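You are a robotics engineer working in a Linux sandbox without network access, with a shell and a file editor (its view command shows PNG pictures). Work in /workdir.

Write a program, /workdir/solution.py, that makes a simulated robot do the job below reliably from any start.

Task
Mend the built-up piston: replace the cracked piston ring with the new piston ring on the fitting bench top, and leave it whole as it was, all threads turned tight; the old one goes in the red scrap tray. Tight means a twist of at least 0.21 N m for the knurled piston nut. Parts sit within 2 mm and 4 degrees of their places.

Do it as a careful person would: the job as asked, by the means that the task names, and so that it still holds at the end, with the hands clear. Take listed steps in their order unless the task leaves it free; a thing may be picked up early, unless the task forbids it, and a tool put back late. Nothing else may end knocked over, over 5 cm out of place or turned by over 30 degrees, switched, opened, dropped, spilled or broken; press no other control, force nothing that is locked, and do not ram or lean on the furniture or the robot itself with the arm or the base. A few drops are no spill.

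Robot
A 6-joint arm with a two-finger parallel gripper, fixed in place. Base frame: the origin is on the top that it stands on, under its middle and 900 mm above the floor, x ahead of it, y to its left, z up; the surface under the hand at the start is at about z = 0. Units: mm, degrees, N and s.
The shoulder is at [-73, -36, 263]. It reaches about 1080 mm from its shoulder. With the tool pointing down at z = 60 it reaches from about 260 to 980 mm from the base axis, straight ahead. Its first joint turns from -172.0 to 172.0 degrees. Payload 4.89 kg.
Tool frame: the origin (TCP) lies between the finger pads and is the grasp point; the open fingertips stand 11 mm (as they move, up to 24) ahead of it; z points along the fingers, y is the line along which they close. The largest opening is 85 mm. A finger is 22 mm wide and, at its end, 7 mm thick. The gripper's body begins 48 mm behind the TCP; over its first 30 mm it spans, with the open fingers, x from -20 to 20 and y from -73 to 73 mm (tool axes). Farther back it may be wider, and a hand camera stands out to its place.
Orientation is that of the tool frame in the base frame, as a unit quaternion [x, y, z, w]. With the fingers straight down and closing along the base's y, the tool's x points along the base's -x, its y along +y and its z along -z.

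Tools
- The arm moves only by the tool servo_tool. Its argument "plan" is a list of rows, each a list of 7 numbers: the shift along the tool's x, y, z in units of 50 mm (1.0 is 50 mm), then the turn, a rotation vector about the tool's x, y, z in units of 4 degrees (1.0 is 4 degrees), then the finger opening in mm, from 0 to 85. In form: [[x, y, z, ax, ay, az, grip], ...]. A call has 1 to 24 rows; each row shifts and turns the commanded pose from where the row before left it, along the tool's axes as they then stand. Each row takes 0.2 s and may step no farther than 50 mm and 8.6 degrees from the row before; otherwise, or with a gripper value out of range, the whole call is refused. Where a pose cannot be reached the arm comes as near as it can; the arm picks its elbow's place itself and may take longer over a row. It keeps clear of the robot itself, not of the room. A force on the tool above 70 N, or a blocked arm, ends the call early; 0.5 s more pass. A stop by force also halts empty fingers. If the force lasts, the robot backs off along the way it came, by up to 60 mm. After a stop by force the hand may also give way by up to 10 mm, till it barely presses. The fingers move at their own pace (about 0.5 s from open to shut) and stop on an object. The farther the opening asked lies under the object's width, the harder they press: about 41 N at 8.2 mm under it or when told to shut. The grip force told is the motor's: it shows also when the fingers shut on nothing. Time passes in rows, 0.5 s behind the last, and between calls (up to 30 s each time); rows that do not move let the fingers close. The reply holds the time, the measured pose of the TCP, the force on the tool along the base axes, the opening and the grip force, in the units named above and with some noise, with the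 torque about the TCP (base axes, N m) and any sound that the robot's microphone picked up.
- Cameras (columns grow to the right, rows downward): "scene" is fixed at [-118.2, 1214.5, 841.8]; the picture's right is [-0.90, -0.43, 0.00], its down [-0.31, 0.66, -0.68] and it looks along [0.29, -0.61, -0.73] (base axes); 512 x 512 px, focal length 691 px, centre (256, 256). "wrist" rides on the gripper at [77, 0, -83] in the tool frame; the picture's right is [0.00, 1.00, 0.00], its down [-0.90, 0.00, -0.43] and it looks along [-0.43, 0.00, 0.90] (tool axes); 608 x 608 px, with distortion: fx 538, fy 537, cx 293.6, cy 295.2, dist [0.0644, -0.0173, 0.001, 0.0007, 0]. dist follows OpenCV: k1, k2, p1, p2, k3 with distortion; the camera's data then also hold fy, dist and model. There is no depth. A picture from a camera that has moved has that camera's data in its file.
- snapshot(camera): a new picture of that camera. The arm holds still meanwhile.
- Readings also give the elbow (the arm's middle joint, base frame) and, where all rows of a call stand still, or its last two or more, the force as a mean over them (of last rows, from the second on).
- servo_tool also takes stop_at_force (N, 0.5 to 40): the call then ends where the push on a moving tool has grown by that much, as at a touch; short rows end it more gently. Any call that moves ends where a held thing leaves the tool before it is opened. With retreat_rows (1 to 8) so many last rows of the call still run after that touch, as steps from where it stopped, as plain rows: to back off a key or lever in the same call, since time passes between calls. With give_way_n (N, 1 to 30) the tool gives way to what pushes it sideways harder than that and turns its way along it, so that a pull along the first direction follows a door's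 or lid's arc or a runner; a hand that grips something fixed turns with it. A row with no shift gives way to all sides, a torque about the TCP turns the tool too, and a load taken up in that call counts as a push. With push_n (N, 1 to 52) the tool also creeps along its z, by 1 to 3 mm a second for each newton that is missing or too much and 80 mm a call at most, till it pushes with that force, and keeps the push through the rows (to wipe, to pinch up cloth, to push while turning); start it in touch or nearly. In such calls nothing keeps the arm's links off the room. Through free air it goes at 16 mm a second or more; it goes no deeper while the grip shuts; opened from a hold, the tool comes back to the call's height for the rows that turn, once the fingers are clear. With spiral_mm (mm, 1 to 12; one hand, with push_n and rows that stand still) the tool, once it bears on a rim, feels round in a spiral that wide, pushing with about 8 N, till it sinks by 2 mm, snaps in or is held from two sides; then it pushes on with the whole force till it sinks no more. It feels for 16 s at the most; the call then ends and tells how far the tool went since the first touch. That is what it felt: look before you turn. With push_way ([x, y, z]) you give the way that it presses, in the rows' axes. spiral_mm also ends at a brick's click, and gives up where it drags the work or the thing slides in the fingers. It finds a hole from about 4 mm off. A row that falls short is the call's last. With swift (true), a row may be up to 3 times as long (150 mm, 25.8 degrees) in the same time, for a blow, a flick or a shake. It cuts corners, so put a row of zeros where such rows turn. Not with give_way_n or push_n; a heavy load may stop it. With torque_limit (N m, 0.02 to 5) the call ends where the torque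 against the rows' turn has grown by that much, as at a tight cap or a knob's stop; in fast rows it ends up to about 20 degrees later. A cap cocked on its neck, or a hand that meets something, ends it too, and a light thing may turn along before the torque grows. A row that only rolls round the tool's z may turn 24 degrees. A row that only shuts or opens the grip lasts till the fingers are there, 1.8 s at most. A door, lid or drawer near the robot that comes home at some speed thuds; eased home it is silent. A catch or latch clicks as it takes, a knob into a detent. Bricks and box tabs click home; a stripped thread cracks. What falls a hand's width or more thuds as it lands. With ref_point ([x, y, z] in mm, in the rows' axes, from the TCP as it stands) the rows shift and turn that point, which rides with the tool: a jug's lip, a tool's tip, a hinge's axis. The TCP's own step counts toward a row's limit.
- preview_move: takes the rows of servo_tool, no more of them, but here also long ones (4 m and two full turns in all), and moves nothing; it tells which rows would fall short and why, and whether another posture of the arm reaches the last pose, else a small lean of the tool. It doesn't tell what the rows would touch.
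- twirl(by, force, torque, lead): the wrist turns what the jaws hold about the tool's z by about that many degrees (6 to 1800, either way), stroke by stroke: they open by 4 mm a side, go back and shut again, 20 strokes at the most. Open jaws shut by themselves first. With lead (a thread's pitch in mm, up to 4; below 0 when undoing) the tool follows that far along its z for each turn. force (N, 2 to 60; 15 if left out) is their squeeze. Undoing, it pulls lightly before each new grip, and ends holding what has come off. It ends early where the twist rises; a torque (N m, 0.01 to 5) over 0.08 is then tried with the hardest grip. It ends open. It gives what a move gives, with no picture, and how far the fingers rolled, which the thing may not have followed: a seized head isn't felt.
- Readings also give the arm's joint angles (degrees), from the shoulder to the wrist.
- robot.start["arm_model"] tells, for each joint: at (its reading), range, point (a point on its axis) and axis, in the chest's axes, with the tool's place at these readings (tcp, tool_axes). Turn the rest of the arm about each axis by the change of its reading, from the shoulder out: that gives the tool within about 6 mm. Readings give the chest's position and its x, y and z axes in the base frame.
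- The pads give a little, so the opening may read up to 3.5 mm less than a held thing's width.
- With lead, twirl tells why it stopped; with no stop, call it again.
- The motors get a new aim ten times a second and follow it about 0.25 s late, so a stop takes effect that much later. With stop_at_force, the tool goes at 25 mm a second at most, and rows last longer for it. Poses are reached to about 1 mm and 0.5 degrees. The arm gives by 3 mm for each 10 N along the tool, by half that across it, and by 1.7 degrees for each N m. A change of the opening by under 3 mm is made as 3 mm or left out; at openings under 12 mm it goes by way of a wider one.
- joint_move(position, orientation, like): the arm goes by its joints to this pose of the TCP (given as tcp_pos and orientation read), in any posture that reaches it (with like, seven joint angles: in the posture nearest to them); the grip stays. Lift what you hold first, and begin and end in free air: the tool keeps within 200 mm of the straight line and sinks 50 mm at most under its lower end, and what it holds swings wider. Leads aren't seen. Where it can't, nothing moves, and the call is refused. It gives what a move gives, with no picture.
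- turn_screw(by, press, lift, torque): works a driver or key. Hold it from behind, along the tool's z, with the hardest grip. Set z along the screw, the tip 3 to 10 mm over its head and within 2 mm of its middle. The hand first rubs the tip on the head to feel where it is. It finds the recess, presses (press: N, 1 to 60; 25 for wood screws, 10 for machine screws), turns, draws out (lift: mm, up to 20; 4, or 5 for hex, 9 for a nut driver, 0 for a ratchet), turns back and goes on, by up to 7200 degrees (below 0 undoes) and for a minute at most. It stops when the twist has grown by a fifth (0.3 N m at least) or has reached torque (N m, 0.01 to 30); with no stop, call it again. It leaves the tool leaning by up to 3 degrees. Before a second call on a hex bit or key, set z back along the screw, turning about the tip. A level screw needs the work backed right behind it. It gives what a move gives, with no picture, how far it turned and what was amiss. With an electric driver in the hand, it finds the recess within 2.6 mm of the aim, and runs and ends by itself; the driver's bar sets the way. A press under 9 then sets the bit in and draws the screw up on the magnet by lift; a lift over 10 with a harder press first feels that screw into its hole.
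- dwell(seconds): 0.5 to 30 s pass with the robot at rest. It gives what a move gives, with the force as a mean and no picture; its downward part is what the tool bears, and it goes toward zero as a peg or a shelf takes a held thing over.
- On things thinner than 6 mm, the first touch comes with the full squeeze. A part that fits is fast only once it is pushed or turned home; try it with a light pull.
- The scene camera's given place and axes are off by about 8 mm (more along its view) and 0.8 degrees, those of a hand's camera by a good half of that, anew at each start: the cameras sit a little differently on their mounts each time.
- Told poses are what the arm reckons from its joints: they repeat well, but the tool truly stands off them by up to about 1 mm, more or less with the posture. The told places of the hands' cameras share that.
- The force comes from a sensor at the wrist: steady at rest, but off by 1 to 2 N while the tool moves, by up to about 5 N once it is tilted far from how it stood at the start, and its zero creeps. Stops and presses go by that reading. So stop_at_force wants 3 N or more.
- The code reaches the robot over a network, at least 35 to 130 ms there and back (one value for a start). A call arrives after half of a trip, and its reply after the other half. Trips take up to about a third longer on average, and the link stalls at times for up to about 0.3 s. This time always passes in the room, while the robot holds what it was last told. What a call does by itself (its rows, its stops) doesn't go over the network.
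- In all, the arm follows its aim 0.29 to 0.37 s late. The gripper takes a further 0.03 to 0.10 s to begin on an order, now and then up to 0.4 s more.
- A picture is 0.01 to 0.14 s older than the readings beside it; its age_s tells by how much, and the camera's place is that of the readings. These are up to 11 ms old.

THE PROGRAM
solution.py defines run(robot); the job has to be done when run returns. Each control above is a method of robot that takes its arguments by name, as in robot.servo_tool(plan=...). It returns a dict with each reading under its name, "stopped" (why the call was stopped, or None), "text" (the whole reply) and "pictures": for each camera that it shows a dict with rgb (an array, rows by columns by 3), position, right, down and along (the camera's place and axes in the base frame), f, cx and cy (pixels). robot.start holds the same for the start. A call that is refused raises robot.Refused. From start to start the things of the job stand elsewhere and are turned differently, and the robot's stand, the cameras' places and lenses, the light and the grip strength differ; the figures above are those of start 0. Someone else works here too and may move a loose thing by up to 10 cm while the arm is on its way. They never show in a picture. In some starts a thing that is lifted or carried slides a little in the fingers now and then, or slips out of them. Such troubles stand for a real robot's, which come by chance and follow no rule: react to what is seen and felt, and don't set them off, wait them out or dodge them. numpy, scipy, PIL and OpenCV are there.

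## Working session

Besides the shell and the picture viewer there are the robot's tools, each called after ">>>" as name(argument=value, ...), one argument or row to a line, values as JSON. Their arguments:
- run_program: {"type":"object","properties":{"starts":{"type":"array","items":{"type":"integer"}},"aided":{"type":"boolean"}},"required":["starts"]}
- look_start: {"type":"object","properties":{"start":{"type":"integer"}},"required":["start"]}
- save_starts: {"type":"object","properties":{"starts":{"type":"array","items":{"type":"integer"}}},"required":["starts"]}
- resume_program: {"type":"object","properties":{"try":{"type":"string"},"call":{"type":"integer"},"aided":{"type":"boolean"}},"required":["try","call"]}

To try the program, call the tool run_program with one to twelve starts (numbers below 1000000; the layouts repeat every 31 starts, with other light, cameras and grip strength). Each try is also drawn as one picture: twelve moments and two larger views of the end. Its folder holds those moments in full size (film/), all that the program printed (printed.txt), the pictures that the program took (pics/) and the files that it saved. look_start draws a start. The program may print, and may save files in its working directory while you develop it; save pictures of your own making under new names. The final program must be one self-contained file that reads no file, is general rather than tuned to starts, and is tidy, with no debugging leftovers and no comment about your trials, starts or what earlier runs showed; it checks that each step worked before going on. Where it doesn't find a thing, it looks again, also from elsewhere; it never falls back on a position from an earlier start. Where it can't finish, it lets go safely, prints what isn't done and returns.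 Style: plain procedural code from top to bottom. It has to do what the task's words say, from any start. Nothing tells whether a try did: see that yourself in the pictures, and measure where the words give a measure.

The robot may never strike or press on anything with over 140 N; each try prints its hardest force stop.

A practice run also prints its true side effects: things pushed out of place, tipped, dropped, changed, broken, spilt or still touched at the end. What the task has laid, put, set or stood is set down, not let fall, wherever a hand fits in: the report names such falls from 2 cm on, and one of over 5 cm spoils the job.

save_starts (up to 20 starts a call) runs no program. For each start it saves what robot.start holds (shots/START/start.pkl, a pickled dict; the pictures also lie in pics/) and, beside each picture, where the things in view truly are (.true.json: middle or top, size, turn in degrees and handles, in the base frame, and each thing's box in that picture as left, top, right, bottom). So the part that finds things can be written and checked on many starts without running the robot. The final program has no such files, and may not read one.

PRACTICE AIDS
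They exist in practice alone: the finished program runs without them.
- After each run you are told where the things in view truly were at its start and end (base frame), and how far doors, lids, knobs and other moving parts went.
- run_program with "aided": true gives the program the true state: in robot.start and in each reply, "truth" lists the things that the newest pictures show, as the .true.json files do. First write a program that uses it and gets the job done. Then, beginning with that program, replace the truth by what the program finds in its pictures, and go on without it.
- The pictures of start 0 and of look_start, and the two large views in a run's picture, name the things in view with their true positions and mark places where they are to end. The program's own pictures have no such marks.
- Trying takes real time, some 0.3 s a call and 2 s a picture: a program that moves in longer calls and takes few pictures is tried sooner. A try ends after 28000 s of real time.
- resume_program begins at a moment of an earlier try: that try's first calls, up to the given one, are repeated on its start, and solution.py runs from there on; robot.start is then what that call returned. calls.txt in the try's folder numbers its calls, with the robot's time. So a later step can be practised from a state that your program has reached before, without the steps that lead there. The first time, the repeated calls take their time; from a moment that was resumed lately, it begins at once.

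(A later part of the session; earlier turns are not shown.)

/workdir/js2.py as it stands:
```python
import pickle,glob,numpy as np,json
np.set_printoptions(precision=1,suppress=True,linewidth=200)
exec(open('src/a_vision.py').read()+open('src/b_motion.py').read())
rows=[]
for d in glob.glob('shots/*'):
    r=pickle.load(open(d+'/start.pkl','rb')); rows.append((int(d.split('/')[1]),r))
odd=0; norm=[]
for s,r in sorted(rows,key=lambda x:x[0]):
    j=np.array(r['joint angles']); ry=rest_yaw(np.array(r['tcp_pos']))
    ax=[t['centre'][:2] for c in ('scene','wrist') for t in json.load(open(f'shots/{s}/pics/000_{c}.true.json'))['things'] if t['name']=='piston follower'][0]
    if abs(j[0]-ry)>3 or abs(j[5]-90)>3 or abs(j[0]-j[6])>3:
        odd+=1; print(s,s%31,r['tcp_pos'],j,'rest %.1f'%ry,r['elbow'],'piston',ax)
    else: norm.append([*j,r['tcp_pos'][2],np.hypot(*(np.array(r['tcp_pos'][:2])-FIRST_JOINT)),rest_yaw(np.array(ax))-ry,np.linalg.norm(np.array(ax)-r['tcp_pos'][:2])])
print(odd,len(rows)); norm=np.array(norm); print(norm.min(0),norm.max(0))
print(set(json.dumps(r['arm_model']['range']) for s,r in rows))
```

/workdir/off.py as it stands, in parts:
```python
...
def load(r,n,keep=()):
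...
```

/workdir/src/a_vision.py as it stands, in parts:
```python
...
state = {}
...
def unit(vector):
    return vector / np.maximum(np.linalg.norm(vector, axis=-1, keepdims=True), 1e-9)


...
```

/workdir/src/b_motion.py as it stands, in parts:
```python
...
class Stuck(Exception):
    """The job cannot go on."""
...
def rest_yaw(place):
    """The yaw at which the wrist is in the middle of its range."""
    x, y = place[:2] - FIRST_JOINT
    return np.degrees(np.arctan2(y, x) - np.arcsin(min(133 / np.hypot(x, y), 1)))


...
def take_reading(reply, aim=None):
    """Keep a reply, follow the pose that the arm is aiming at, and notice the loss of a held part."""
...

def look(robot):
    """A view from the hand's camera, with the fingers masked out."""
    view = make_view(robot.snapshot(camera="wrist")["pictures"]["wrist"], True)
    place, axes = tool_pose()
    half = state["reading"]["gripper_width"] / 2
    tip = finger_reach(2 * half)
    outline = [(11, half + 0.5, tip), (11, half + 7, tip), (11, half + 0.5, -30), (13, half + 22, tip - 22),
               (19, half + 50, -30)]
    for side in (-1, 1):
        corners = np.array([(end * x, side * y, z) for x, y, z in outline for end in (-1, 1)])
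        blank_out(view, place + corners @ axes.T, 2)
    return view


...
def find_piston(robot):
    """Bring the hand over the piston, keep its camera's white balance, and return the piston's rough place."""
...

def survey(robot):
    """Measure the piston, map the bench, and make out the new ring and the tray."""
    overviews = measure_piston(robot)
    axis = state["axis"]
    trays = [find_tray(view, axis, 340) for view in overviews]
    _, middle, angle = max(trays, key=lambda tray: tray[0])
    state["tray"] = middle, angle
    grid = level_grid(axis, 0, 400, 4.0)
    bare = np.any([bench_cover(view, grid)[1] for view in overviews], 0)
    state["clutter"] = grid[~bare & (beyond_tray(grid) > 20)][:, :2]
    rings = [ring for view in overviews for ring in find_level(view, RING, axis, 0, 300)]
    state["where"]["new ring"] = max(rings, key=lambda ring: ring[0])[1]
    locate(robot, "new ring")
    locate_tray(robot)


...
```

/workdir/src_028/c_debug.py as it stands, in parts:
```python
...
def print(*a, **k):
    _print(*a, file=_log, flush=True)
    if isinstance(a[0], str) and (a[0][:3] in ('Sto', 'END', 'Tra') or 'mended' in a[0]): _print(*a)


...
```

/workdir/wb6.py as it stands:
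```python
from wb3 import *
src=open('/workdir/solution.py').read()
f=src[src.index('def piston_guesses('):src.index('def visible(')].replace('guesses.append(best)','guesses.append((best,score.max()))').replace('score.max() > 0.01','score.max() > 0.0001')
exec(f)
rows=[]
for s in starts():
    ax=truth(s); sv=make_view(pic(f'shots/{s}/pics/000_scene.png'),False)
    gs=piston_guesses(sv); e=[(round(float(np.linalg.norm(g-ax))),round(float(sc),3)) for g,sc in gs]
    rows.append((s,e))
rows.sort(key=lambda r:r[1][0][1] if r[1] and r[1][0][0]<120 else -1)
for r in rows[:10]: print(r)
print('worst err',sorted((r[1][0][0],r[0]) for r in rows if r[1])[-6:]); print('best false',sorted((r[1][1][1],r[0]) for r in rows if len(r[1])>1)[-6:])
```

>>> save_starts(
  starts=[4080,4081,4082,4083,4084,4085,4086,4087,4088,4089,4090,4091,4092,4093,4094,4095,4096,4097,4098,4099],
)

```text
shots/4080: start.pkl, pics/000_scene.true.json, pics/000_wrist.true.json
shots/4081: start.pkl, pics/000_scene.true.json, pics/000_wrist.true.json
shots/4082: start.pkl, pics/000_scene.true.json, pics/000_wrist.true.json
shots/4083: start.pkl, pics/000_scene.true.json, pics/000_wrist.true.json
shots/4084: start.pkl, pics/000_scene.true.json, pics/000_wrist.true.json
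shots/4085: start.pkl, pics/000_scene.true.json, pics/000_wrist.true.json
shots/4086: start.pkl, pics/000_scene.true.json, pics/000_wrist.true.json
shots/4087: start.pkl, pics/000_scene.true.json, pics/000_wrist.true.json
shots/4088: start.pkl, pics/000_scene.true.json, pics/000_wrist.true.json
shots/4089: start.pkl, pics/000_scene.true.json, pics/000_wrist.true.json
shots/4090: start.pkl, pics/000_scene.true.json, pics/000_wrist.true.json
shots/4091: start.pkl, pics/000_scene.true.json, pics/000_wrist.true.json
shots/4092: start.pkl, pics/000_scene.true.json, pics/000_wrist.true.json
shots/4093: start.pkl, pics/000_scene.true.json, pics/000_wrist.true.json
shots/4094: start.pkl, pics/000_scene.true.json, pics/000_wrist.true.json
shots/4095: start.pkl, pics/000_scene.true.json, pics/000_wrist.true.json
shots/4096: start.pkl, pics/000_scene.true.json, pics/000_wrist.true.json
shots/4097: start.pkl, pics/000_scene.true.json, pics/000_wrist.true.json
shots/4098: start.pkl, pics/000_scene.true.json, pics/000_wrist.true.json
shots/4099: start.pkl, pics/000_scene.true.json, pics/000_wrist.true.json
```

>>> save_starts(
  starts=[4100,4101,4102,4103,4104,4105,4106,4107,4108,4109,4110,4111,4112,4113,4114,4115,4116,4117,4118,4119],
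)

```text
shots/4100: start.pkl, pics/000_scene.true.json, pics/000_wrist.true.json
shots/4101: start.pkl, pics/000_scene.true.json, pics/000_wrist.true.json
shots/4102: start.pkl, pics/000_scene.true.json, pics/000_wrist.true.json
shots/4103: start.pkl, pics/000_scene.true.json, pics/000_wrist.true.json
shots/4104: start.pkl, pics/000_scene.true.json, pics/000_wrist.true.json
shots/4105: start.pkl, pics/000_scene.true.json, pics/000_wrist.true.json
shots/4106: start.pkl, pics/000_scene.true.json, pics/000_wrist.true.json
shots/4107: start.pkl, pics/000_scene.true.json, pics/000_wrist.true.json
shots/4108: start.pkl, pics/000_scene.true.json, pics/000_wrist.true.json
shots/4109: start.pkl, pics/000_scene.true.json, pics/000_wrist.true.json
shots/4110: start.pkl, pics/000_scene.true.json, pics/000_wrist.true.json
shots/4111: start.pkl, pics/000_scene.true.json, pics/000_wrist.true.json
shots/4112: start.pkl, pics/000_scene.true.json, pics/000_wrist.true.json
shots/4113: start.pkl, pics/000_scene.true.json, pics/000_wrist.true.json
shots/4114: start.pkl, pics/000_scene.true.json, pics/000_wrist.true.json
shots/4115: start.pkl, pics/000_scene.true.json, pics/000_wrist.true.json
shots/4116: start.pkl, pics/000_scene.true.json, pics/000_wrist.true.json
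shots/4117: start.pkl, pics/000_scene.true.json, pics/000_wrist.true.json
shots/4118: start.pkl, pics/000_scene.true.json, pics/000_wrist.true.json
shots/4119: start.pkl, pics/000_scene.true.json, pics/000_wrist.true.json
```

```bash
cd /workdir && python3 js2.py; python3 wb6.py | tail -5; python3 - <<'EOF'
import pickle,glob,numpy as np
by={}
for d in glob.glob('/workdir/shots/*'):
    s=int(d.split('/')[-1]); r=pickle.load(open(d+'/start.pkl','rb')); by.setdefault(s%31,[]).append((s,[round(x) for x in r['tcp_pos']]))
for k in (11,17,20): print(k,sorted(by[k]))
print([k for k in r])
EOF
```

```text
3027 20 [345.4, 178.3, 409.8] [-124.6  -90.3    0.    92.9    2.3   90.  -124.7] rest 8.7 [307.0, 345.9, 261.2] piston [576.0, 301.0]
3049 11 [533.4, 172.4, 409.1] [   4.5   27.4    0.    61.1  268.4  -90.1 -175.3] rest 4.7 [252.1, 24.1, 641.1] piston [574.0, 302.0]
3055 17 [381.6, 78.1, 409.3] [-142.5  -90.4    0.    93.7    3.3   90.  -142.6] rest -10.0 [400.9, 253.1, 260.0] piston [646.0, 372.0]
3111 11 [380.9, 82.0, 409.0] [-141.8  -90.4    0.    93.7    3.3   90.  -141.8] rest -9.3 [398.0, 257.9, 260.1] piston [576.0, 301.0]
4015 16 [504.1, 246.8, 383.1] [-135.6  -89.1    0.    64.2  -24.9   90.  -135.7] rest 13.9 [369.0, 292.1, 270.0] piston [646.0, 372.0]
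4036 6 [388.6, 24.6, 409.6] [-151.8  -90.4    0.    93.8    3.6   90.1 -151.8] rest -19.5 [437.9, 195.1, 260.1] piston [576.0, 301.0]
4045 15 [387.1, 51.4, 408.8] [-147.1  -90.5    0.    93.7    3.3   89.9 -147.2] rest -14.8 [420.9, 225.0, 259.1] piston [540.0, 266.0]
4046 16 [386.6, 275.3, 400.8] [-121.8  -90.5    0.    78.5  -11.9   89.9 -121.8] rest 22.0 [287.8, 359.1, 259.8] piston [645.0, 373.0]
4050 20 [389.7, 8.5, 409.4] [-154.5  -90.4    0.    93.9    3.4   90.  -154.6] rest -22.3 [447.1, 176.2, 259.9] piston [576.0, 301.0]
4072 11 [383.6, 67.7, 408.6] [-144.2  -90.5    0.    93.8    3.3   90.  -144.4] rest -11.9 [408.9, 242.8, 260.2] piston [576.0, 301.0]
4076 15 [354.2, 160.9, 408.9] [-127.7  -90.5    0.    93.1    2.6   90.  -127.7] rest 5.3 [326.1, 331.9, 259.0] piston [540.0, 266.0]
4107 15 [340.2, 187.9, 409.3] [-122.9  -90.5    0.    92.6    2.2   90.3 -122.9] rest 10.6 [296.9, 353.2, 260.1] piston [540.0, 266.0]
4109 17 [381.8, 77.9, 409.4] [-142.5  -90.4    0.    93.7    3.2   90.  -142.5] rest -10.1 [401.1, 253.0, 260.1] piston [646.0, 372.0]
13 260
[-113.   -27.5    0.    61.6   77.8   89.6 -112.9  278.2  322.8  -41.8   20.4] [116.2  31.    0.  128.9 112.8  90.3 116.2 489.2 722.7  58.4 557. ]
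{'[[-170.0, 170.0], [-95.0, 112.0], [0.0, 0.0], [2.0, 164.0], [-66.0, 273.0], [-170.0, 170.0], [-175.0, 175.0]]'}
11 [(11, [474, -17, 343]), (3018, [316, 474, 386]), (3049, [533, 172, 409]), (3080, [230, 389, 306]), (3111, [381, 82, 409]), (4010, [595, -184, 408]), (4041, [538, -155, 349]), (4072, [384, 68, 409]), (4103, [356, 154, 489])]
17 [(17, [586, 8, 352]), (3024, [560, -32, 408]), (3055, [382, 78, 409]), (3086, [331, 339, 409]), (3117, [316, 352, 350]), (4016, [277, 271, 397]), (4047, [530, -49, 342]), (4078, [513, 85, 358]), (4109, [382, 78, 409])]
20 [(3027, [345, 178, 410]), (3058, [709, 319, 368]), (3089, [352, 494, 367]), (4019, [550, -108, 404]), (4050, [390, 8, 409]), (4081, [281, 418, 313]), (4112, [654, -244, 350])]
['stopped', 'text', 't', 'tcp_pos', 'orientation', 'contact_force', 'wrist_torque', 'gripper_width', 'gripper_force', 'joint angles', 'elbow', 'chest position', 'chest axes', 'pictures', 'arm_model']
```

```bash
cd /workdir && python3 - <<'EOF'
import cv2,glob,numpy as np,json
ss=[int(d.split('/')[1]) for d in glob.glob('shots/*')]
c=[]
for s in ss:
    if s%31 in (6,11,15,16,17,20):
        j=json.load(open(f'shots/{s}/pics/000_scene.json')); p=np.array([60,0,700.])-j['position']
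        z=p@j['along']; u=j['f']*(p@j['right'])/z; v=j['f']*(p@j['down'])/z
        c.append((max(abs(u),abs(v)),s))
c.sort(); print(c[:8])
ims=[]
for _,s in c[:6]:
    im=cv2.imread(f'shots/{s}/pics/000_scene.png'); cv2.putText(im,str(s),(3,16),0,.6,(0,255,255),2); ims.append(im)
cv2.imwrite('v/a.png',np.vstack([np.hstack(ims[i:i+3]) for i in (0,3)]))
EOF
```

```text
[(np.float64(213.1548303927234), 6), (np.float64(216.7568284223048), 4010), (np.float64(223.30368732291862), 4005), (np.float64(234.32821734009678), 4047), (np.float64(246.58574722462913), 4103), (np.float64(262.9452471050402), 3013), (np.float64(270.9949223858688), 3111), (np.float64(272.38751450481953), 3049)]
```

View /workdir/v/a.png

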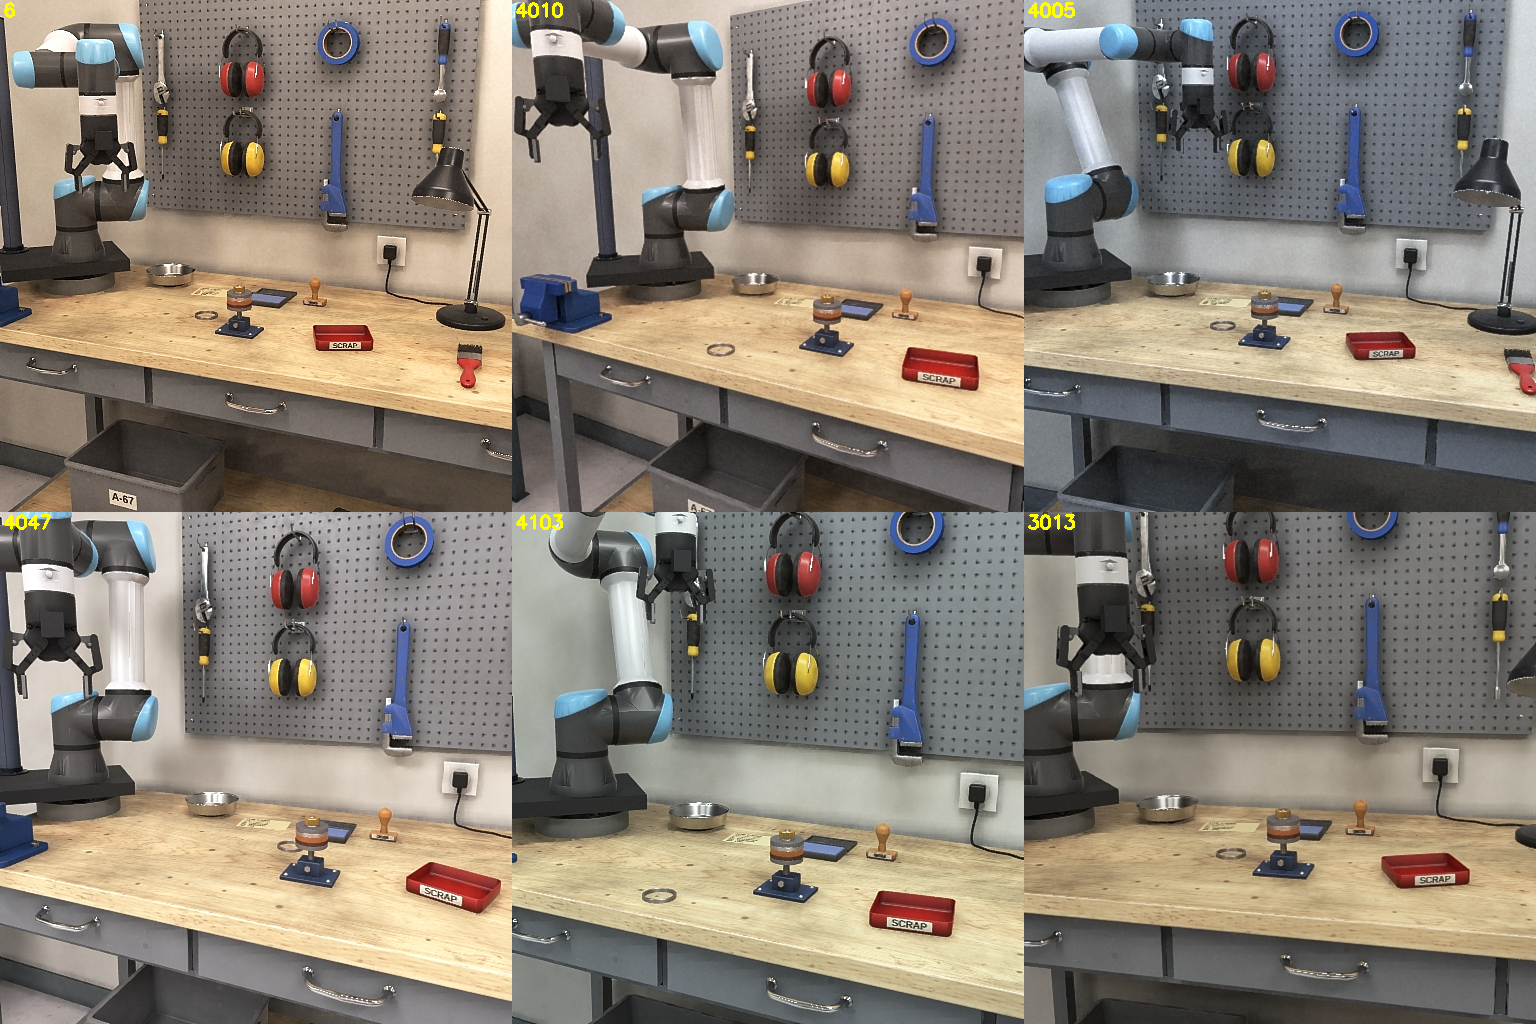

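```bash
cd /workdir && python3 - <<'EOF'
p='src/b_motion.py'
s=open(p).read()
old='''def look(robot):
'''
new='''def swing_joints(robot, goal, steps):
    """Take the arm to these joint angles, by way of the tool's poses that the arm's model gives."""
    model = robot.start["arm_model"]
    for joints in np.linspace(state["reading"]["joint angles"], goal, steps + 1)[1:]:
        place, axes = np.array(model["tcp"]), Rotation.from_matrix(np.transpose(model["tool_axes"]))
        for change, point, axis in list(zip(joints - model["at"], model["point"], model["axis"]))[::-1]:
            turn = Rotation.from_rotvec(change * np.array(axis), degrees=True)
            place, axes = point + turn.apply(place - point), turn * axes
        take_reading(robot.joint_move(position=(place + robot.start["chest position"]).tolist(),
                                      orientation=axes.as_quat().tolist(), like=joints.tolist()))


def turned_over():
    """Whether the wrist, and whether the shoulder, is the other way round than the work needs."""
    joints = state["reading"]["joint angles"]
    return joints[5] < 0, abs(joints[0] - rest_yaw(state["aim"])) > 30


def square_up(robot):
    """Bring the arm into its working posture, with the elbow up and the wrist leading outward."""
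    base, shoulder, _, elbow, _, _, roll = state["reading"]["joint angles"]
    wrist_over, shoulder_over = turned_over()
    if wrist_over:
        roll = roll - 180 * np.sign(roll)
        swing_joints(robot, [base, shoulder, 0, elbow, shoulder + elbow, 90, roll], 3)
    if shoulder_over:
        swing_joints(robot, [base, -45, 0, 50, 5, 90, roll], 1)
        swing_joints(robot, [(base + 285) % 360 - 180, -15, 0, 45, 30, 90, 0], 1)
    if any(turned_over()):
        raise Stuck("the arm could not take up its working posture")


def look(robot):
'''
assert s.count(old)==1
s=s.replace(old,new)
open(p,'w').write(s)
EOF
cat > sq.py <<'EOF'
import pickle,glob,numpy as np
np.set_printoptions(precision=0,suppress=True,linewidth=200)
exec(open('src/a_vision.py').read()+open('src/b_motion.py').read())
def chain(model,joints):
    out=[]
    for k in range(8):
        p=np.array(model['point'][k] if k<7 else model['tcp'])
        for c,pt,a in list(zip(joints-model['at'],model['point'],model['axis']))[:k][::-1]:
            p=pt+Rotation.from_rotvec(c*np.array(a),degrees=True).apply(p-pt)
        out.append(p+[0,0,263])
    return np.array(out)
class R:
    def joint_move(s,position,orientation,like):
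        a=np.array(state['reading']['joint angles']); b=np.array(like); C=np.array([chain(s.start['arm_model'],j) for j in np.linspace(a,b,30)])
        T=C[:,-1]; d=unit(T[-1]-T[0]); dev=np.linalg.norm(np.cross(T-T[0],d),axis=1).max()
        wall=(C[...,:2]@[-.707,.707]).max(0); mast=np.linalg.norm(C[...,:2]-[-170,0],axis=-1).min(0)
        print('   ->',b,np.array(position),'dev %.0f'%dev,'to wall',260-wall[[3,4,5,7]],'mast',mast[[3,4,5,7]],'top %.0f'%C[...,2].max(),'low tcp %.0f'%T[:,2].min())
        return dict(tcp_pos=position,orientation=orientation,stopped=None,**{'joint angles':like})
for s in (3027,3049,3055,4015,4046,4050,0):
    r=R(); r.start=pickle.load(open(f'shots/{s}/start.pkl','rb')); state.clear(); state.update(held=None); take_reading(r.start); print(s,r.start['tcp_pos'],r.start['joint angles'],turned_over())
    square_up(r); print('   aim',state['aim'])
EOF
python3 sq.py
```

```text
3027 [345.4, 178.3, 409.8] [-124.6, -90.3, 0.0, 92.9, 2.3, 90.0, -124.7] (False, np.True_)
   -> [-125.  -45.    0.   50.    5.   90. -125.] [265.  61. 712.] dev 33 to wall [233. 236. 361. 379.] mast [474. 443. 512. 439.] top 954 low tcp 410
   -> [-20. -15.   0.  45.  30.  90.   0.] [280.  64. 771.] dev 90 to wall [116. 198. 279. 359.] mast [136. 215. 336. 360.] top 1015 low tcp 712
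   aim [280.  64. 771. -20.   0.  -0.   1.]
3049 [533.4, 172.4, 409.1] [4.5, 27.4, 0.0, 61.1, 268.4, -90.1, -175.3] (True, np.False_)
   -> [   4.   27.    0.   61.  208.  -30. -115.] [462. 378. 677.] dev 70 to wall [424. 679. 582. 320.] mast [425. 817. 825. 668.] top 712 low tcp 409
   -> [  4.  27.   0.  61. 148.  30. -55.] [771. 402. 677.] dev 81 to wall [424. 679. 582. 322.] mast [425. 817. 825. 737.] top 751 low tcp 677
   -> [ 4. 27.  0. 61. 88. 90.  5.] [733. 189. 409.] dev 70 to wall [424. 679. 582. 523.] mast [425. 817. 825. 924.] top 712 low tcp 409
   aim [733. 189. 409.  -0.   0.  -0.   1.]
3055 [381.6, 78.1, 409.3] [-142.5, -90.4, 0.0, 93.7, 3.3, 90.0, -142.6] (False, np.True_)
   -> [-142.  -45.    0.   50.    5.   90. -143.] [273.  -5. 712.] dev 33 to wall [349. 344. 470. 457.] mast [505. 472. 526. 444.] top 954 low tcp 409
   -> [-38. -15.   0.  45.  30.  90.   0.] [289.  -7. 771.] dev 90 to wall [146. 235. 329. 396.] mast [164. 229. 354. 364.] top 1015 low tcp 712
   aim [289.  -7. 771. -38.   0.  -0.   1.]
4015 [504.1, 246.8, 383.1] [-135.6, -89.1, 0.0, 64.2, -24.9, 90.0, -135.7] (False, np.True_)
   -> [-136.  -45.    0.   50.    5.   90. -136.] [273.  21. 712.] dev 40 to wall [313. 312. 439. 438.] mast [494. 462. 522. 443.] top 954 low tcp 383
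   -> [-31. -15.   0.  45.  30.  90.   0.] [288.  21. 771.] dev 90 to wall [135. 221. 310. 383.] mast [152. 224. 348. 364.] top 1015 low tcp 712
   aim [288.  21. 771. -31.  -0.   0.   1.]
4046 [386.6, 275.3, 400.8] [-121.8, -90.5, 0.0, 78.5, -11.9, 89.9, -121.8] (False, np.True_)
   -> [-122.  -45.    0.   50.    5.   90. -122.] [260.  72. 712.] dev 35 to wall [212. 194. 317. 341.] mast [468. 437. 509. 437.] top 954 low tcp 401
   -> [-17. -15.   0.  45.  30.  90.   0.] [275.  76. 771.] dev 90 to wall [112. 191. 271. 352.] mast [131. 213. 332. 359.] top 1015 low tcp 712
   aim [275.  76. 771. -17.  -0.  -0.   1.]
4050 [389.7, 8.5, 409.4] [-154.5, -90.4, 0.0, 93.9, 3.4, 90.0, -154.6] (False, np.True_)
   -> [-154.  -45.    0.   50.    5.   90. -155.] [268. -49. 712.] dev 33 to wall [409. 398. 518. 484.] mast [519. 486. 528. 441.] top 954 low tcp 409
   -> [-50. -15.   0.  45.  30.  90.   0.] [283. -54. 771.] dev 90 to wall [166. 256. 359. 415.] mast [186. 235. 361. 362.] top 1015 low tcp 712
   aim [283. -54. 771. -49.   0.  -0.   1.]
0 [-190.1, 415.6, 325.4] [105.0, -1.0, 0.0, 108.9, 108.1, 90.0, 104.9] (False, np.False_)
   aim [-190.  416.  325.    0.    0.   -0.    1.]
```

```bash
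cd /workdir && sed -i 's/(base + 285) % 360 - 180/(base + 270) % 360 - 180/' src/b_motion.py && python3 - <<'EOF'
p='src/b_motion.py'
s=open(p).read()
old='''    try:
        survey(robot)
'''
assert old in s
s=s.replace(old,'''    try:
        square_up(robot)
        survey(robot)
''')
open(p,'w').write(s)
EOF
cat src/a_vision.py src/b_motion.py > solution.py; cat >> solution.py <<'EOF'

_take = take_reading
def take_reading(reply, aim=None):
    print(reply['t'], reply['tcp_pos'], reply['joint angles'], reply['contact_force'], reply['stopped'], [l for l in reply['text'].split('\n') if ':' not in l[:18] and 'allow' not in l])
    return _take(reply, aim)
def run(robot):
    state.clear()
    state.update(mount=np.zeros(6), grey=(0.01, 0.005), held=None, opening=85.0)
    take_reading(robot.start)
    try:
        square_up(robot)
    except robot.Refused as e:
        print('refused', e); return
    print(find_piston(robot))
EOF
```

```text
(no output)
```

>>> run_program(
  starts=[3055,3049,4046,4050],
)

```text
start 3055: the program crashed; ended at 5 s after 2 calls; force stops 0; side effects: none; picture: runs/042_start3055/film.png
truly, at the start (base frame, mm): piston ring middle [490.0, 411.0, 4.0], turned -111.0 degrees; bronze spacer ring middle [646.0, 372.0, 82.0], turned 45.0 degrees; piston ring middle [646.0, 372.0, 91.0], turned 45.0 degrees; piston follower middle [646.0, 372.0, 99.0], turned 45.0 degrees; knurled piston nut middle [646.0, 372.0, 110.0], turned 45.0 degrees; cracked piston ring middle [646.0, 372.0, 74.0], turned 45.0 degrees; scrap tray top [801.0, 569.0, 4.0], turned 24.0 degrees
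truly, at the end (base frame, mm): piston ring middle [490.0, 411.0, 4.0], turned -111.0 degrees; bronze spacer ring middle [646.0, 372.0, 82.0], turned 45.0 degrees; piston ring middle [646.0, 372.0, 91.0], turned 45.0 degrees; piston follower middle [646.0, 372.0, 99.0], turned 45.0 degrees; knurled piston nut middle [646.0, 372.0, 110.0], turned 45.0 degrees; cracked piston ring middle [646.0, 372.0, 74.0], turned 45.0 degrees; scrap tray top [801.0, 569.0, 4.0], turned 24.0 degrees
0.0 [381.6, 78.1, 409.3] [-142.5, -90.4, 0.0, 93.7, 3.3, 90.0, -142.6] [0.0, 0.0, 0.0] None []
1.8 [273.2, -5.1, 712.3] [-142.5, -45.0, 0.0, 50.0, 5.0, 90.0, -142.6] [0.1, 0.0, -0.1] None []
5.4 [279.7, -65.9, 771.1] [-161.0, -31.1, 0.0, 21.4, -9.8, 90.1, -108.4] [0.0, -0.3, 0.6] None []
Traceback (most recent call last):
  File "solution.py", line 1255, in run
    square_up(robot)
    ~~~~~~~~~^^^^^^^
  File "solution.py", line 553, in square_up
    raise Stuck("the arm could not take up its working posture")
<run_path>.Stuck: the arm could not take up its working posture

start 3049: the program ran to its end; ended at 11 s after 6 calls; force stops 0; side effects: none; picture: runs/042_start3049/film.png
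truly, at the start (base frame, mm): piston ring middle [525.0, 80.0, 4.0], turned -117.0 degrees; bronze spacer ring middle [574.0, 302.0, 82.0], turned 45.0 degrees; piston ring middle [574.0, 302.0, 91.0], turned 45.0 degrees; piston follower middle [574.0, 302.0, 99.0], turned 45.0 degrees; knurled piston nut middle [574.0, 302.0, 110.0], turned 45.0 degrees; cracked piston ring middle [574.0, 302.0, 74.0], turned 45.0 degrees; scrap tray top [758.0, 454.0, 4.0], turned 52.0 degrees
truly, at the end (base frame, mm): piston ring middle [525.0, 80.0, 4.0], turned -117.0 degrees; bronze spacer ring middle [574.0, 302.0, 82.0], turned 45.0 degrees; piston ring middle [574.0, 302.0, 91.0], turned 45.0 degrees; piston follower middle [574.0, 302.0, 99.0], turned 45.0 degrees; knurled piston nut middle [574.0, 302.0, 110.0], turned 45.0 degrees; cracked piston ring middle [574.0, 302.0, 74.0], turned 45.0 degrees; scrap tray top [758.0, 454.0, 4.0], turned 52.0 degrees; ink pad middle [355.0, 479.0, 8.0], turned 45.0 degrees; rubber stamp middle [447.0, 571.0, 39.0], turned 45.0 degrees; red scrap tray middle [758.0, 454.0, 13.0], turned 52.0 degrees; job card middle [235.0, 359.0, 0.0], turned 51.0 degrees; pipe wrench middle [329.0, 690.0, 341.0], turned -26.0 degrees; second fitting bench drawer middle [639.0, 383.0, -122.0], slid to 0.0 (shut 0.0, open 445.0); ear defenders middle [136.0, 486.0, 418.0], turned -135.0 degrees
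truly, parts that move: second fitting bench drawer slides from 0 (shut) to 445 (open) mm: 0 at the start, 0 to 0 on the way, 0 at the end
0.0 [533.4, 172.4, 409.1] [4.5, 27.4, 0.0, 61.1, 268.4, -90.1, -175.3] [0.0, 0.0, 0.0] None []
2.9 [462.3, 377.4, 677.0] [4.6, 27.2, 0.0, 61.4, 208.5, -30.0, -115.3] [-4.0, -4.3, -1.7] None []
4.9 [771.0, 402.3, 676.9] [4.6, 27.3, 0.0, 61.3, 148.7, 29.8, -55.1] [-3.3, -1.1, -2.5] None []
7.0 [733.6, 188.8, 408.7] [4.5, 27.2, 0.0, 61.5, 88.8, 89.7, 4.8] [-0.4, -0.1, 0.2] None []
9.6 [532.6, 307.9, 289.8] [19.5, 11.7, 0.0, 100.3, 111.7, 90.4, 19.7] [0.1, 0.0, -0.1] None []
10.9 [533.7, 308.7, 289.4] [19.4, 11.6, 0.0, 100.5, 112.3, 90.0, -0.1] [-0.4, -0.2, -0.1] None []
[573.22519228 293.82366189]

start 4046: the program crashed; ended at 7 s after 2 calls; force stops 0; side effects: none; picture: runs/042_start4046/film.png
truly, at the start (base frame, mm): piston ring middle [425.0, 345.0, 4.0], turned -78.0 degrees; bronze spacer ring middle [645.0, 373.0, 82.0], turned 45.0 degrees; piston ring middle [645.0, 373.0, 91.0], turned 45.0 degrees; piston follower middle [645.0, 373.0, 99.0], turned 45.0 degrees; knurled piston nut middle [645.0, 373.0, 110.0], turned 45.0 degrees; cracked piston ring middle [645.0, 373.0, 74.0], turned 45.0 degrees; scrap tray top [752.0, 549.0, 4.0], turned 47.0 degrees; job card middle [305.0, 430.0, 0.0], turned 51.0 degrees
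truly, at the end (base frame, mm): piston ring middle [425.0, 345.0, 4.0], turned -78.0 degrees; bronze spacer ring middle [645.0, 373.0, 82.0], turned 45.0 degrees; piston ring middle [645.0, 373.0, 91.0], turned 45.0 degrees; piston follower middle [645.0, 373.0, 99.0], turned 45.0 degrees; knurled piston nut middle [645.0, 373.0, 110.0], turned 45.0 degrees; cracked piston ring middle [645.0, 373.0, 74.0], turned 45.0 degrees; scrap tray top [752.0, 549.0, 4.0], turned 47.0 degrees
0.0 [386.6, 275.3, 400.8] [-121.8, -90.5, 0.0, 78.5, -11.9, 89.9, -121.8] [0.0, 0.0, 0.0] None []
2.7 [260.0, 72.3, 711.7] [-120.9, -45.1, 0.0, 50.3, 5.3, 89.9, -120.9] [0.2, -0.4, -0.1] None []
6.8 [287.0, 16.9, 770.7] [-139.8, -31.4, 0.0, 22.2, -9.2, 90.1, -108.2] [-0.2, -0.3, 0.1] None []
Traceback (most recent call last):
  File "solution.py", line 1255, in run
    square_up(robot)
    ~~~~~~~~~^^^^^^^
  File "solution.py", line 553, in square_up
    raise Stuck("the arm could not take up its working posture")
<run_path>.Stuck: the arm could not take up its working posture

start 4050: the program crashed; ended at 6 s after 2 calls; force stops 0; side effects: none; picture: runs/042_start4050/film.png
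truly, at the start (base frame, mm): piston ring middle [396.0, 117.0, 4.0], turned 122.0 degrees; bronze spacer ring middle [576.0, 301.0, 82.0], turned 45.0 degrees; piston ring middle [576.0, 301.0, 91.0], turned 45.0 degrees; piston follower middle [576.0, 301.0, 99.0], turned 45.0 degrees; knurled piston nut middle [576.0, 301.0, 110.0], turned 45.0 degrees; cracked piston ring middle [576.0, 301.0, 74.0], turned 45.0 degrees; scrap tray top [784.0, 425.0, 4.0], turned 71.0 degrees
truly, at the end (base frame, mm): piston ring middle [396.0, 117.0, 4.0], turned 122.0 degrees; bronze spacer ring middle [576.0, 301.0, 82.0], turned 45.0 degrees; piston ring middle [576.0, 301.0, 91.0], turned 45.0 degrees; piston follower middle [576.0, 301.0, 99.0], turned 45.0 degrees; knurled piston nut middle [576.0, 301.0, 110.0], turned 45.0 degrees; cracked piston ring middle [576.0, 301.0, 74.0], turned 45.0 degrees; scrap tray top [784.0, 425.0, 4.0], turned 71.0 degrees
0.0 [389.7, 8.5, 409.4] [-154.5, -90.4, 0.0, 93.9, 3.4, 90.0, -154.6] [0.0, 0.0, 0.0] None []
1.8 [267.7, -49.5, 712.4] [-154.6, -45.0, 0.0, 49.9, 4.9, 90.0, -154.6] [0.0, 0.1, -0.2] None []
5.8 [260.3, -108.4, 770.7] [-170.8, -31.6, 0.0, 23.3, -8.4, 88.8, -106.2] [-0.8, 0.3, -0.1] None []
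Traceback (most recent call last):
  File "solution.py", line 1255, in run
    square_up(robot)
    ~~~~~~~~~^^^^^^^
  File "solution.py", line 553, in square_up
    raise Stuck("the arm could not take up its working posture")
<run_path>.Stuck: the arm could not take up its working posture
```

```bash
cd /workdir && cat src/a_vision.py src/b_motion.py > solution.py; cat >> solution.py <<'EOF'

def run(robot):
    state.clear()
    state.update(mount=np.zeros(6), grey=(0.01, 0.005), held=None, opening=85.0)
    take_reading(robot.start)
    base, roll = robot.start['joint angles'][0], robot.start['joint angles'][6]
    first = True
    for db, j2, j4, j7 in ((90, -15, 45, None), (90, 0, 30, None), (90, 0, 60, None), (110, 0, 60, 0), (60, -20, 40, None), (30, -20, 40, None), (110, -25, 75, None), (120, 10, 60, 0), (90, -15, 45, 0)):
        try:
            swing_joints(robot, [base, -45, 0, 50, 5, 90, roll], 1)
            a = state['reading']
            goal = [base + db, j2, 0, j4, j2 + j4, 90, roll + db if j7 is None else j7]
            swing_joints(robot, goal, 1)
            r = state['reading']
            print('from', a['joint angles'][:2], 'goal', np.round(goal).tolist(), 'got', r['joint angles'], r['tcp_pos'], round(r['t'] - a['t'], 1))
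            if first: print(r['text']); first = False
        except robot.Refused as e:
            print('refused', db, j2, j4, e)
EOF
```

```text
(no output)
```

>>> run_program(
  starts=[3055],
  aided=true,
)

```text
start 3055: the program ran to its end; ended at 37 s after 18 calls; force stops 0; side effects: none; picture: runs/043_start3055/film.png
truly, at the start (base frame, mm): piston ring middle [490.0, 411.0, 4.0], turned -111.0 degrees; bronze spacer ring middle [646.0, 372.0, 82.0], turned 45.0 degrees; piston ring middle [646.0, 372.0, 91.0], turned 45.0 degrees; piston follower middle [646.0, 372.0, 99.0], turned 45.0 degrees; knurled piston nut middle [646.0, 372.0, 110.0], turned 45.0 degrees; cracked piston ring middle [646.0, 372.0, 74.0], turned 45.0 degrees; scrap tray top [801.0, 569.0, 4.0], turned 24.0 degrees
truly, at the end (base frame, mm): piston ring middle [490.0, 411.0, 4.0], turned -111.0 degrees; bronze spacer ring middle [646.0, 372.0, 82.0], turned 45.0 degrees; piston ring middle [646.0, 372.0, 91.0], turned 45.0 degrees; piston follower middle [646.0, 372.0, 99.0], turned 45.0 degrees; knurled piston nut middle [646.0, 372.0, 110.0], turned 45.0 degrees; cracked piston ring middle [646.0, 372.0, 74.0], turned 45.0 degrees; scrap tray top [801.0, 569.0, 4.0], turned 24.0 degrees
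from [-142.5, -45.1] goal [-52.0, -15.0, 0.0, 45.0, 30.0, 90.0, -53.0] got [-52.4, -14.9, 0.0, 44.9, 30.0, 90.1, -52.6] [279.6, -66.0, 771.3] 2.6
t: 4.4
tcp_pos: [279.6, -66.0, 771.3]
orientation: [-0.002, 1.0, 0.0, -0.001]
contact_force: [0.0, -0.3, -0.2]
wrist_torque: [0.05, -0.01, -0.01]
gripper_width: 85.1
gripper_force: 0.0
joint angles: [-52.4, -14.9, 0.0, 44.9, 30.0, 90.1, -52.6]
elbow: [-0.8, 90.8, 673.8]
chest position: [-0.1, -0.2, 263.1]
chest axes: [[1.0, 0.0, 0.0], [0.0, 1.0, 0.0], [0.0, 0.0, 1.0]]
from [-40.4, -25.0] goal [-52.0, 0.0, 0.0, 30.0, 30.0, 90.0, -53.0] got [-52.5, 0.0, 0.0, 30.1, 30.0, 90.0, -52.7] [346.5, -153.2, 785.3] 1.5
from [-142.6, -45.0] goal [-52.0, 0.0, 0.0, 60.0, 60.0, 90.0, -53.0] got [-52.4, 0.1, 0.0, 60.0, 59.9, 90.1, -52.6] [434.0, -267.4, 641.4] 2.6
from [-40.5, -24.9] goal [-32.0, 0.0, 0.0, 60.0, 60.0, 90.0, 0.0] got [-32.5, -0.1, 0.0, 60.0, 60.0, 89.9, 0.0] [502.1, -123.0, 642.2] 2.5
from [-40.5, -25.2] goal [-82.0, -20.0, 0.0, 40.0, 20.0, 90.0, -83.0] got [-83.0, -20.0, 0.0, 39.9, 19.8, 89.8, -83.1] [204.7, -70.6, 789.2] 1.6
from [-142.3, -44.9] goal [-112.0, -20.0, 0.0, 40.0, 20.0, 90.0, -113.0] got [-113.1, -19.9, 0.0, 39.8, 19.7, 89.9, -113.2] [149.1, -133.1, 788.9] 1.6
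from [-142.1, -44.9] goal [-32.0, -25.0, 0.0, 75.0, 50.0, 90.0, -33.0] got [-32.7, -25.1, 0.0, 75.0, 49.9, 90.0, -32.8] [317.4, -5.9, 658.1] 3.0
from [-40.5, -25.2] goal [-22.0, 10.0, 0.0, 60.0, 70.0, 90.0, 0.0] got [-22.5, 10.1, 0.0, 59.8, 69.6, 90.0, -0.2] [611.8, -83.2, 573.8] 1.6
from [-40.4, -24.9] goal [-52.0, -15.0, 0.0, 45.0, 30.0, 90.0, 0.0] got [-52.6, -15.0, 0.0, 45.0, 30.0, 90.0, -0.1] [279.5, -66.6, 770.9] 1.8
```

```bash
cd /workdir && cat src/a_vision.py src/b_motion.py > solution.py; cat >> solution.py <<'EOF'

def run(robot):
    state.clear()
    state.update(mount=np.zeros(6), grey=(0.01, 0.005), held=None, opening=85.0)
    take_reading(robot.start)
    base, roll = robot.start['joint angles'][0], robot.start['joint angles'][6]
    def to(goal):
        for n in range(4):
            t = state['reading']['t']
            try: swing_joints(robot, goal, 1)
            except robot.Refused as e: print('refused', e); continue
            if abs(np.array(state['reading']['joint angles']) - goal).max() < 12: return str(n) + '/%.1f' % (state['reading']['t'] - t)
        return 'X'
    for (a2, a4), (db, j2, j4) in (((-35, 40), (45, -20, 40)), ((-35, 40), (75, -17, 42)), ((-45, 50), (90, -15, 45))):
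        out = []
        for k in range(4):
            out.append((to([base + k, a2, 0, a4, a2 + a4, 90, roll + k]), to([base + k + db, j2, 0, j4, j2 + j4, 90, roll + k + db])))
        print(db, out)
EOF
```

```text
(no output)
```

>>> run_program(
  starts=[4046,4050,4076],
  aided=true,
)

```text
start 4046: the program ran to its end; ended at 134 s after 60 calls; force stops 0; side effects: none; picture: runs/044_start4046/film.png
truly, at the start (base frame, mm): piston ring middle [425.0, 345.0, 4.0], turned -78.0 degrees; bronze spacer ring middle [645.0, 373.0, 82.0], turned 45.0 degrees; piston ring middle [645.0, 373.0, 91.0], turned 45.0 degrees; piston follower middle [645.0, 373.0, 99.0], turned 45.0 degrees; knurled piston nut middle [645.0, 373.0, 110.0], turned 45.0 degrees; cracked piston ring middle [645.0, 373.0, 74.0], turned 45.0 degrees; scrap tray top [752.0, 549.0, 4.0], turned 47.0 degrees; job card middle [305.0, 430.0, 0.0], turned 51.0 degrees
truly, at the end (base frame, mm): piston ring middle [425.0, 345.0, 4.0], turned -78.0 degrees; bronze spacer ring middle [645.0, 373.0, 82.0], turned 45.0 degrees; piston ring middle [645.0, 373.0, 91.0], turned 45.0 degrees; piston follower middle [645.0, 373.0, 99.0], turned 45.0 degrees; knurled piston nut middle [645.0, 373.0, 110.0], turned 45.0 degrees; cracked piston ring middle [645.0, 373.0, 74.0], turned 45.0 degrees; scrap tray top [752.0, 549.0, 4.0], turned 47.0 degrees
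45 [('0/2.9', 'X'), ('0/1.1', 'X'), ('0/1.1', 'X'), ('0/1.1', 'X')]
75 [('0/1.2', 'X'), ('0/1.3', 'X'), ('0/2.2', 'X'), ('0/1.3', 'X')]
90 [('0/1.4', 'X'), ('0/2.3', 'X'), ('0/2.3', 'X'), ('0/1.4', 'X')]

start 4050: the program ran to its end; ended at 84 s after 42 calls; force stops 0; side effects: none; picture: runs/044_start4050/film.png
truly, at the start (base frame, mm): piston ring middle [396.0, 117.0, 4.0], turned 122.0 degrees; bronze spacer ring middle [576.0, 301.0, 82.0], turned 45.0 degrees; piston ring middle [576.0, 301.0, 91.0], turned 45.0 degrees; piston follower middle [576.0, 301.0, 99.0], turned 45.0 degrees; knurled piston nut middle [576.0, 301.0, 110.0], turned 45.0 degrees; cracked piston ring middle [576.0, 301.0, 74.0], turned 45.0 degrees; scrap tray top [784.0, 425.0, 4.0], turned 71.0 degrees
truly, at the end (base frame, mm): piston ring middle [396.0, 117.0, 4.0], turned 122.0 degrees; bronze spacer ring middle [576.0, 301.0, 82.0], turned 45.0 degrees; piston ring middle [576.0, 301.0, 91.0], turned 45.0 degrees; piston follower middle [576.0, 301.0, 99.0], turned 45.0 degrees; knurled piston nut middle [576.0, 301.0, 110.0], turned 45.0 degrees; cracked piston ring middle [576.0, 301.0, 74.0], turned 45.0 degrees; scrap tray top [784.0, 425.0, 4.0], turned 71.0 degrees
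45 [('0/2.0', '0/1.9'), ('0/1.8', '0/1.8'), ('0/1.9', '0/1.8'), ('0/1.9', '0/1.8')]
75 [('X', '0/1.1'), ('X', '0/1.1'), ('X', '0/1.1'), ('X', '0/1.1')]
90 [('X', '0/1.3'), ('0/2.8', 'X'), ('0/2.7', '0/2.8'), ('0/2.6', '0/2.8')]

start 4076: the program ran to its end; ended at 84 s after 42 calls; force stops 0; side effects: none; picture: runs/044_start4076/film.png
truly, at the start (base frame, mm): piston ring middle [373.0, 303.0, 4.0], turned 116.0 degrees; bronze spacer ring middle [540.0, 266.0, 82.0], turned 45.0 degrees; piston ring middle [540.0, 266.0, 91.0], turned 45.0 degrees; piston follower middle [540.0, 266.0, 99.0], turned 45.0 degrees; knurled piston nut middle [540.0, 266.0, 110.0], turned 45.0 degrees; cracked piston ring middle [540.0, 266.0, 74.0], turned 45.0 degrees; scrap tray top [702.0, 304.0, 4.0], turned 66.0 degrees
truly, at the end (base frame, mm): piston ring middle [373.0, 303.0, 4.0], turned 116.0 degrees; bronze spacer ring middle [540.0, 266.0, 82.0], turned 45.0 degrees; piston ring middle [540.0, 266.0, 91.0], turned 45.0 degrees; piston follower middle [540.0, 266.0, 99.0], turned 45.0 degrees; knurled piston nut middle [540.0, 266.0, 110.0], turned 45.0 degrees; cracked piston ring middle [540.0, 266.0, 74.0], turned 45.0 degrees; scrap tray top [702.0, 304.0, 4.0], turned 66.0 degrees
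45 [('0/1.9', '0/1.8'), ('0/1.8', '0/1.7'), ('0/1.8', '0/1.7'), ('0/1.8', '0/1.9')]
75 [('0/1.8', 'X'), ('0/1.3', 'X'), ('0/1.2', 'X'), ('0/1.3', 'X')]
90 [('0/1.4', '0/2.6'), ('X', '0/1.2'), ('X', '0/1.2'), ('0/2.6', '0/2.7')]
```

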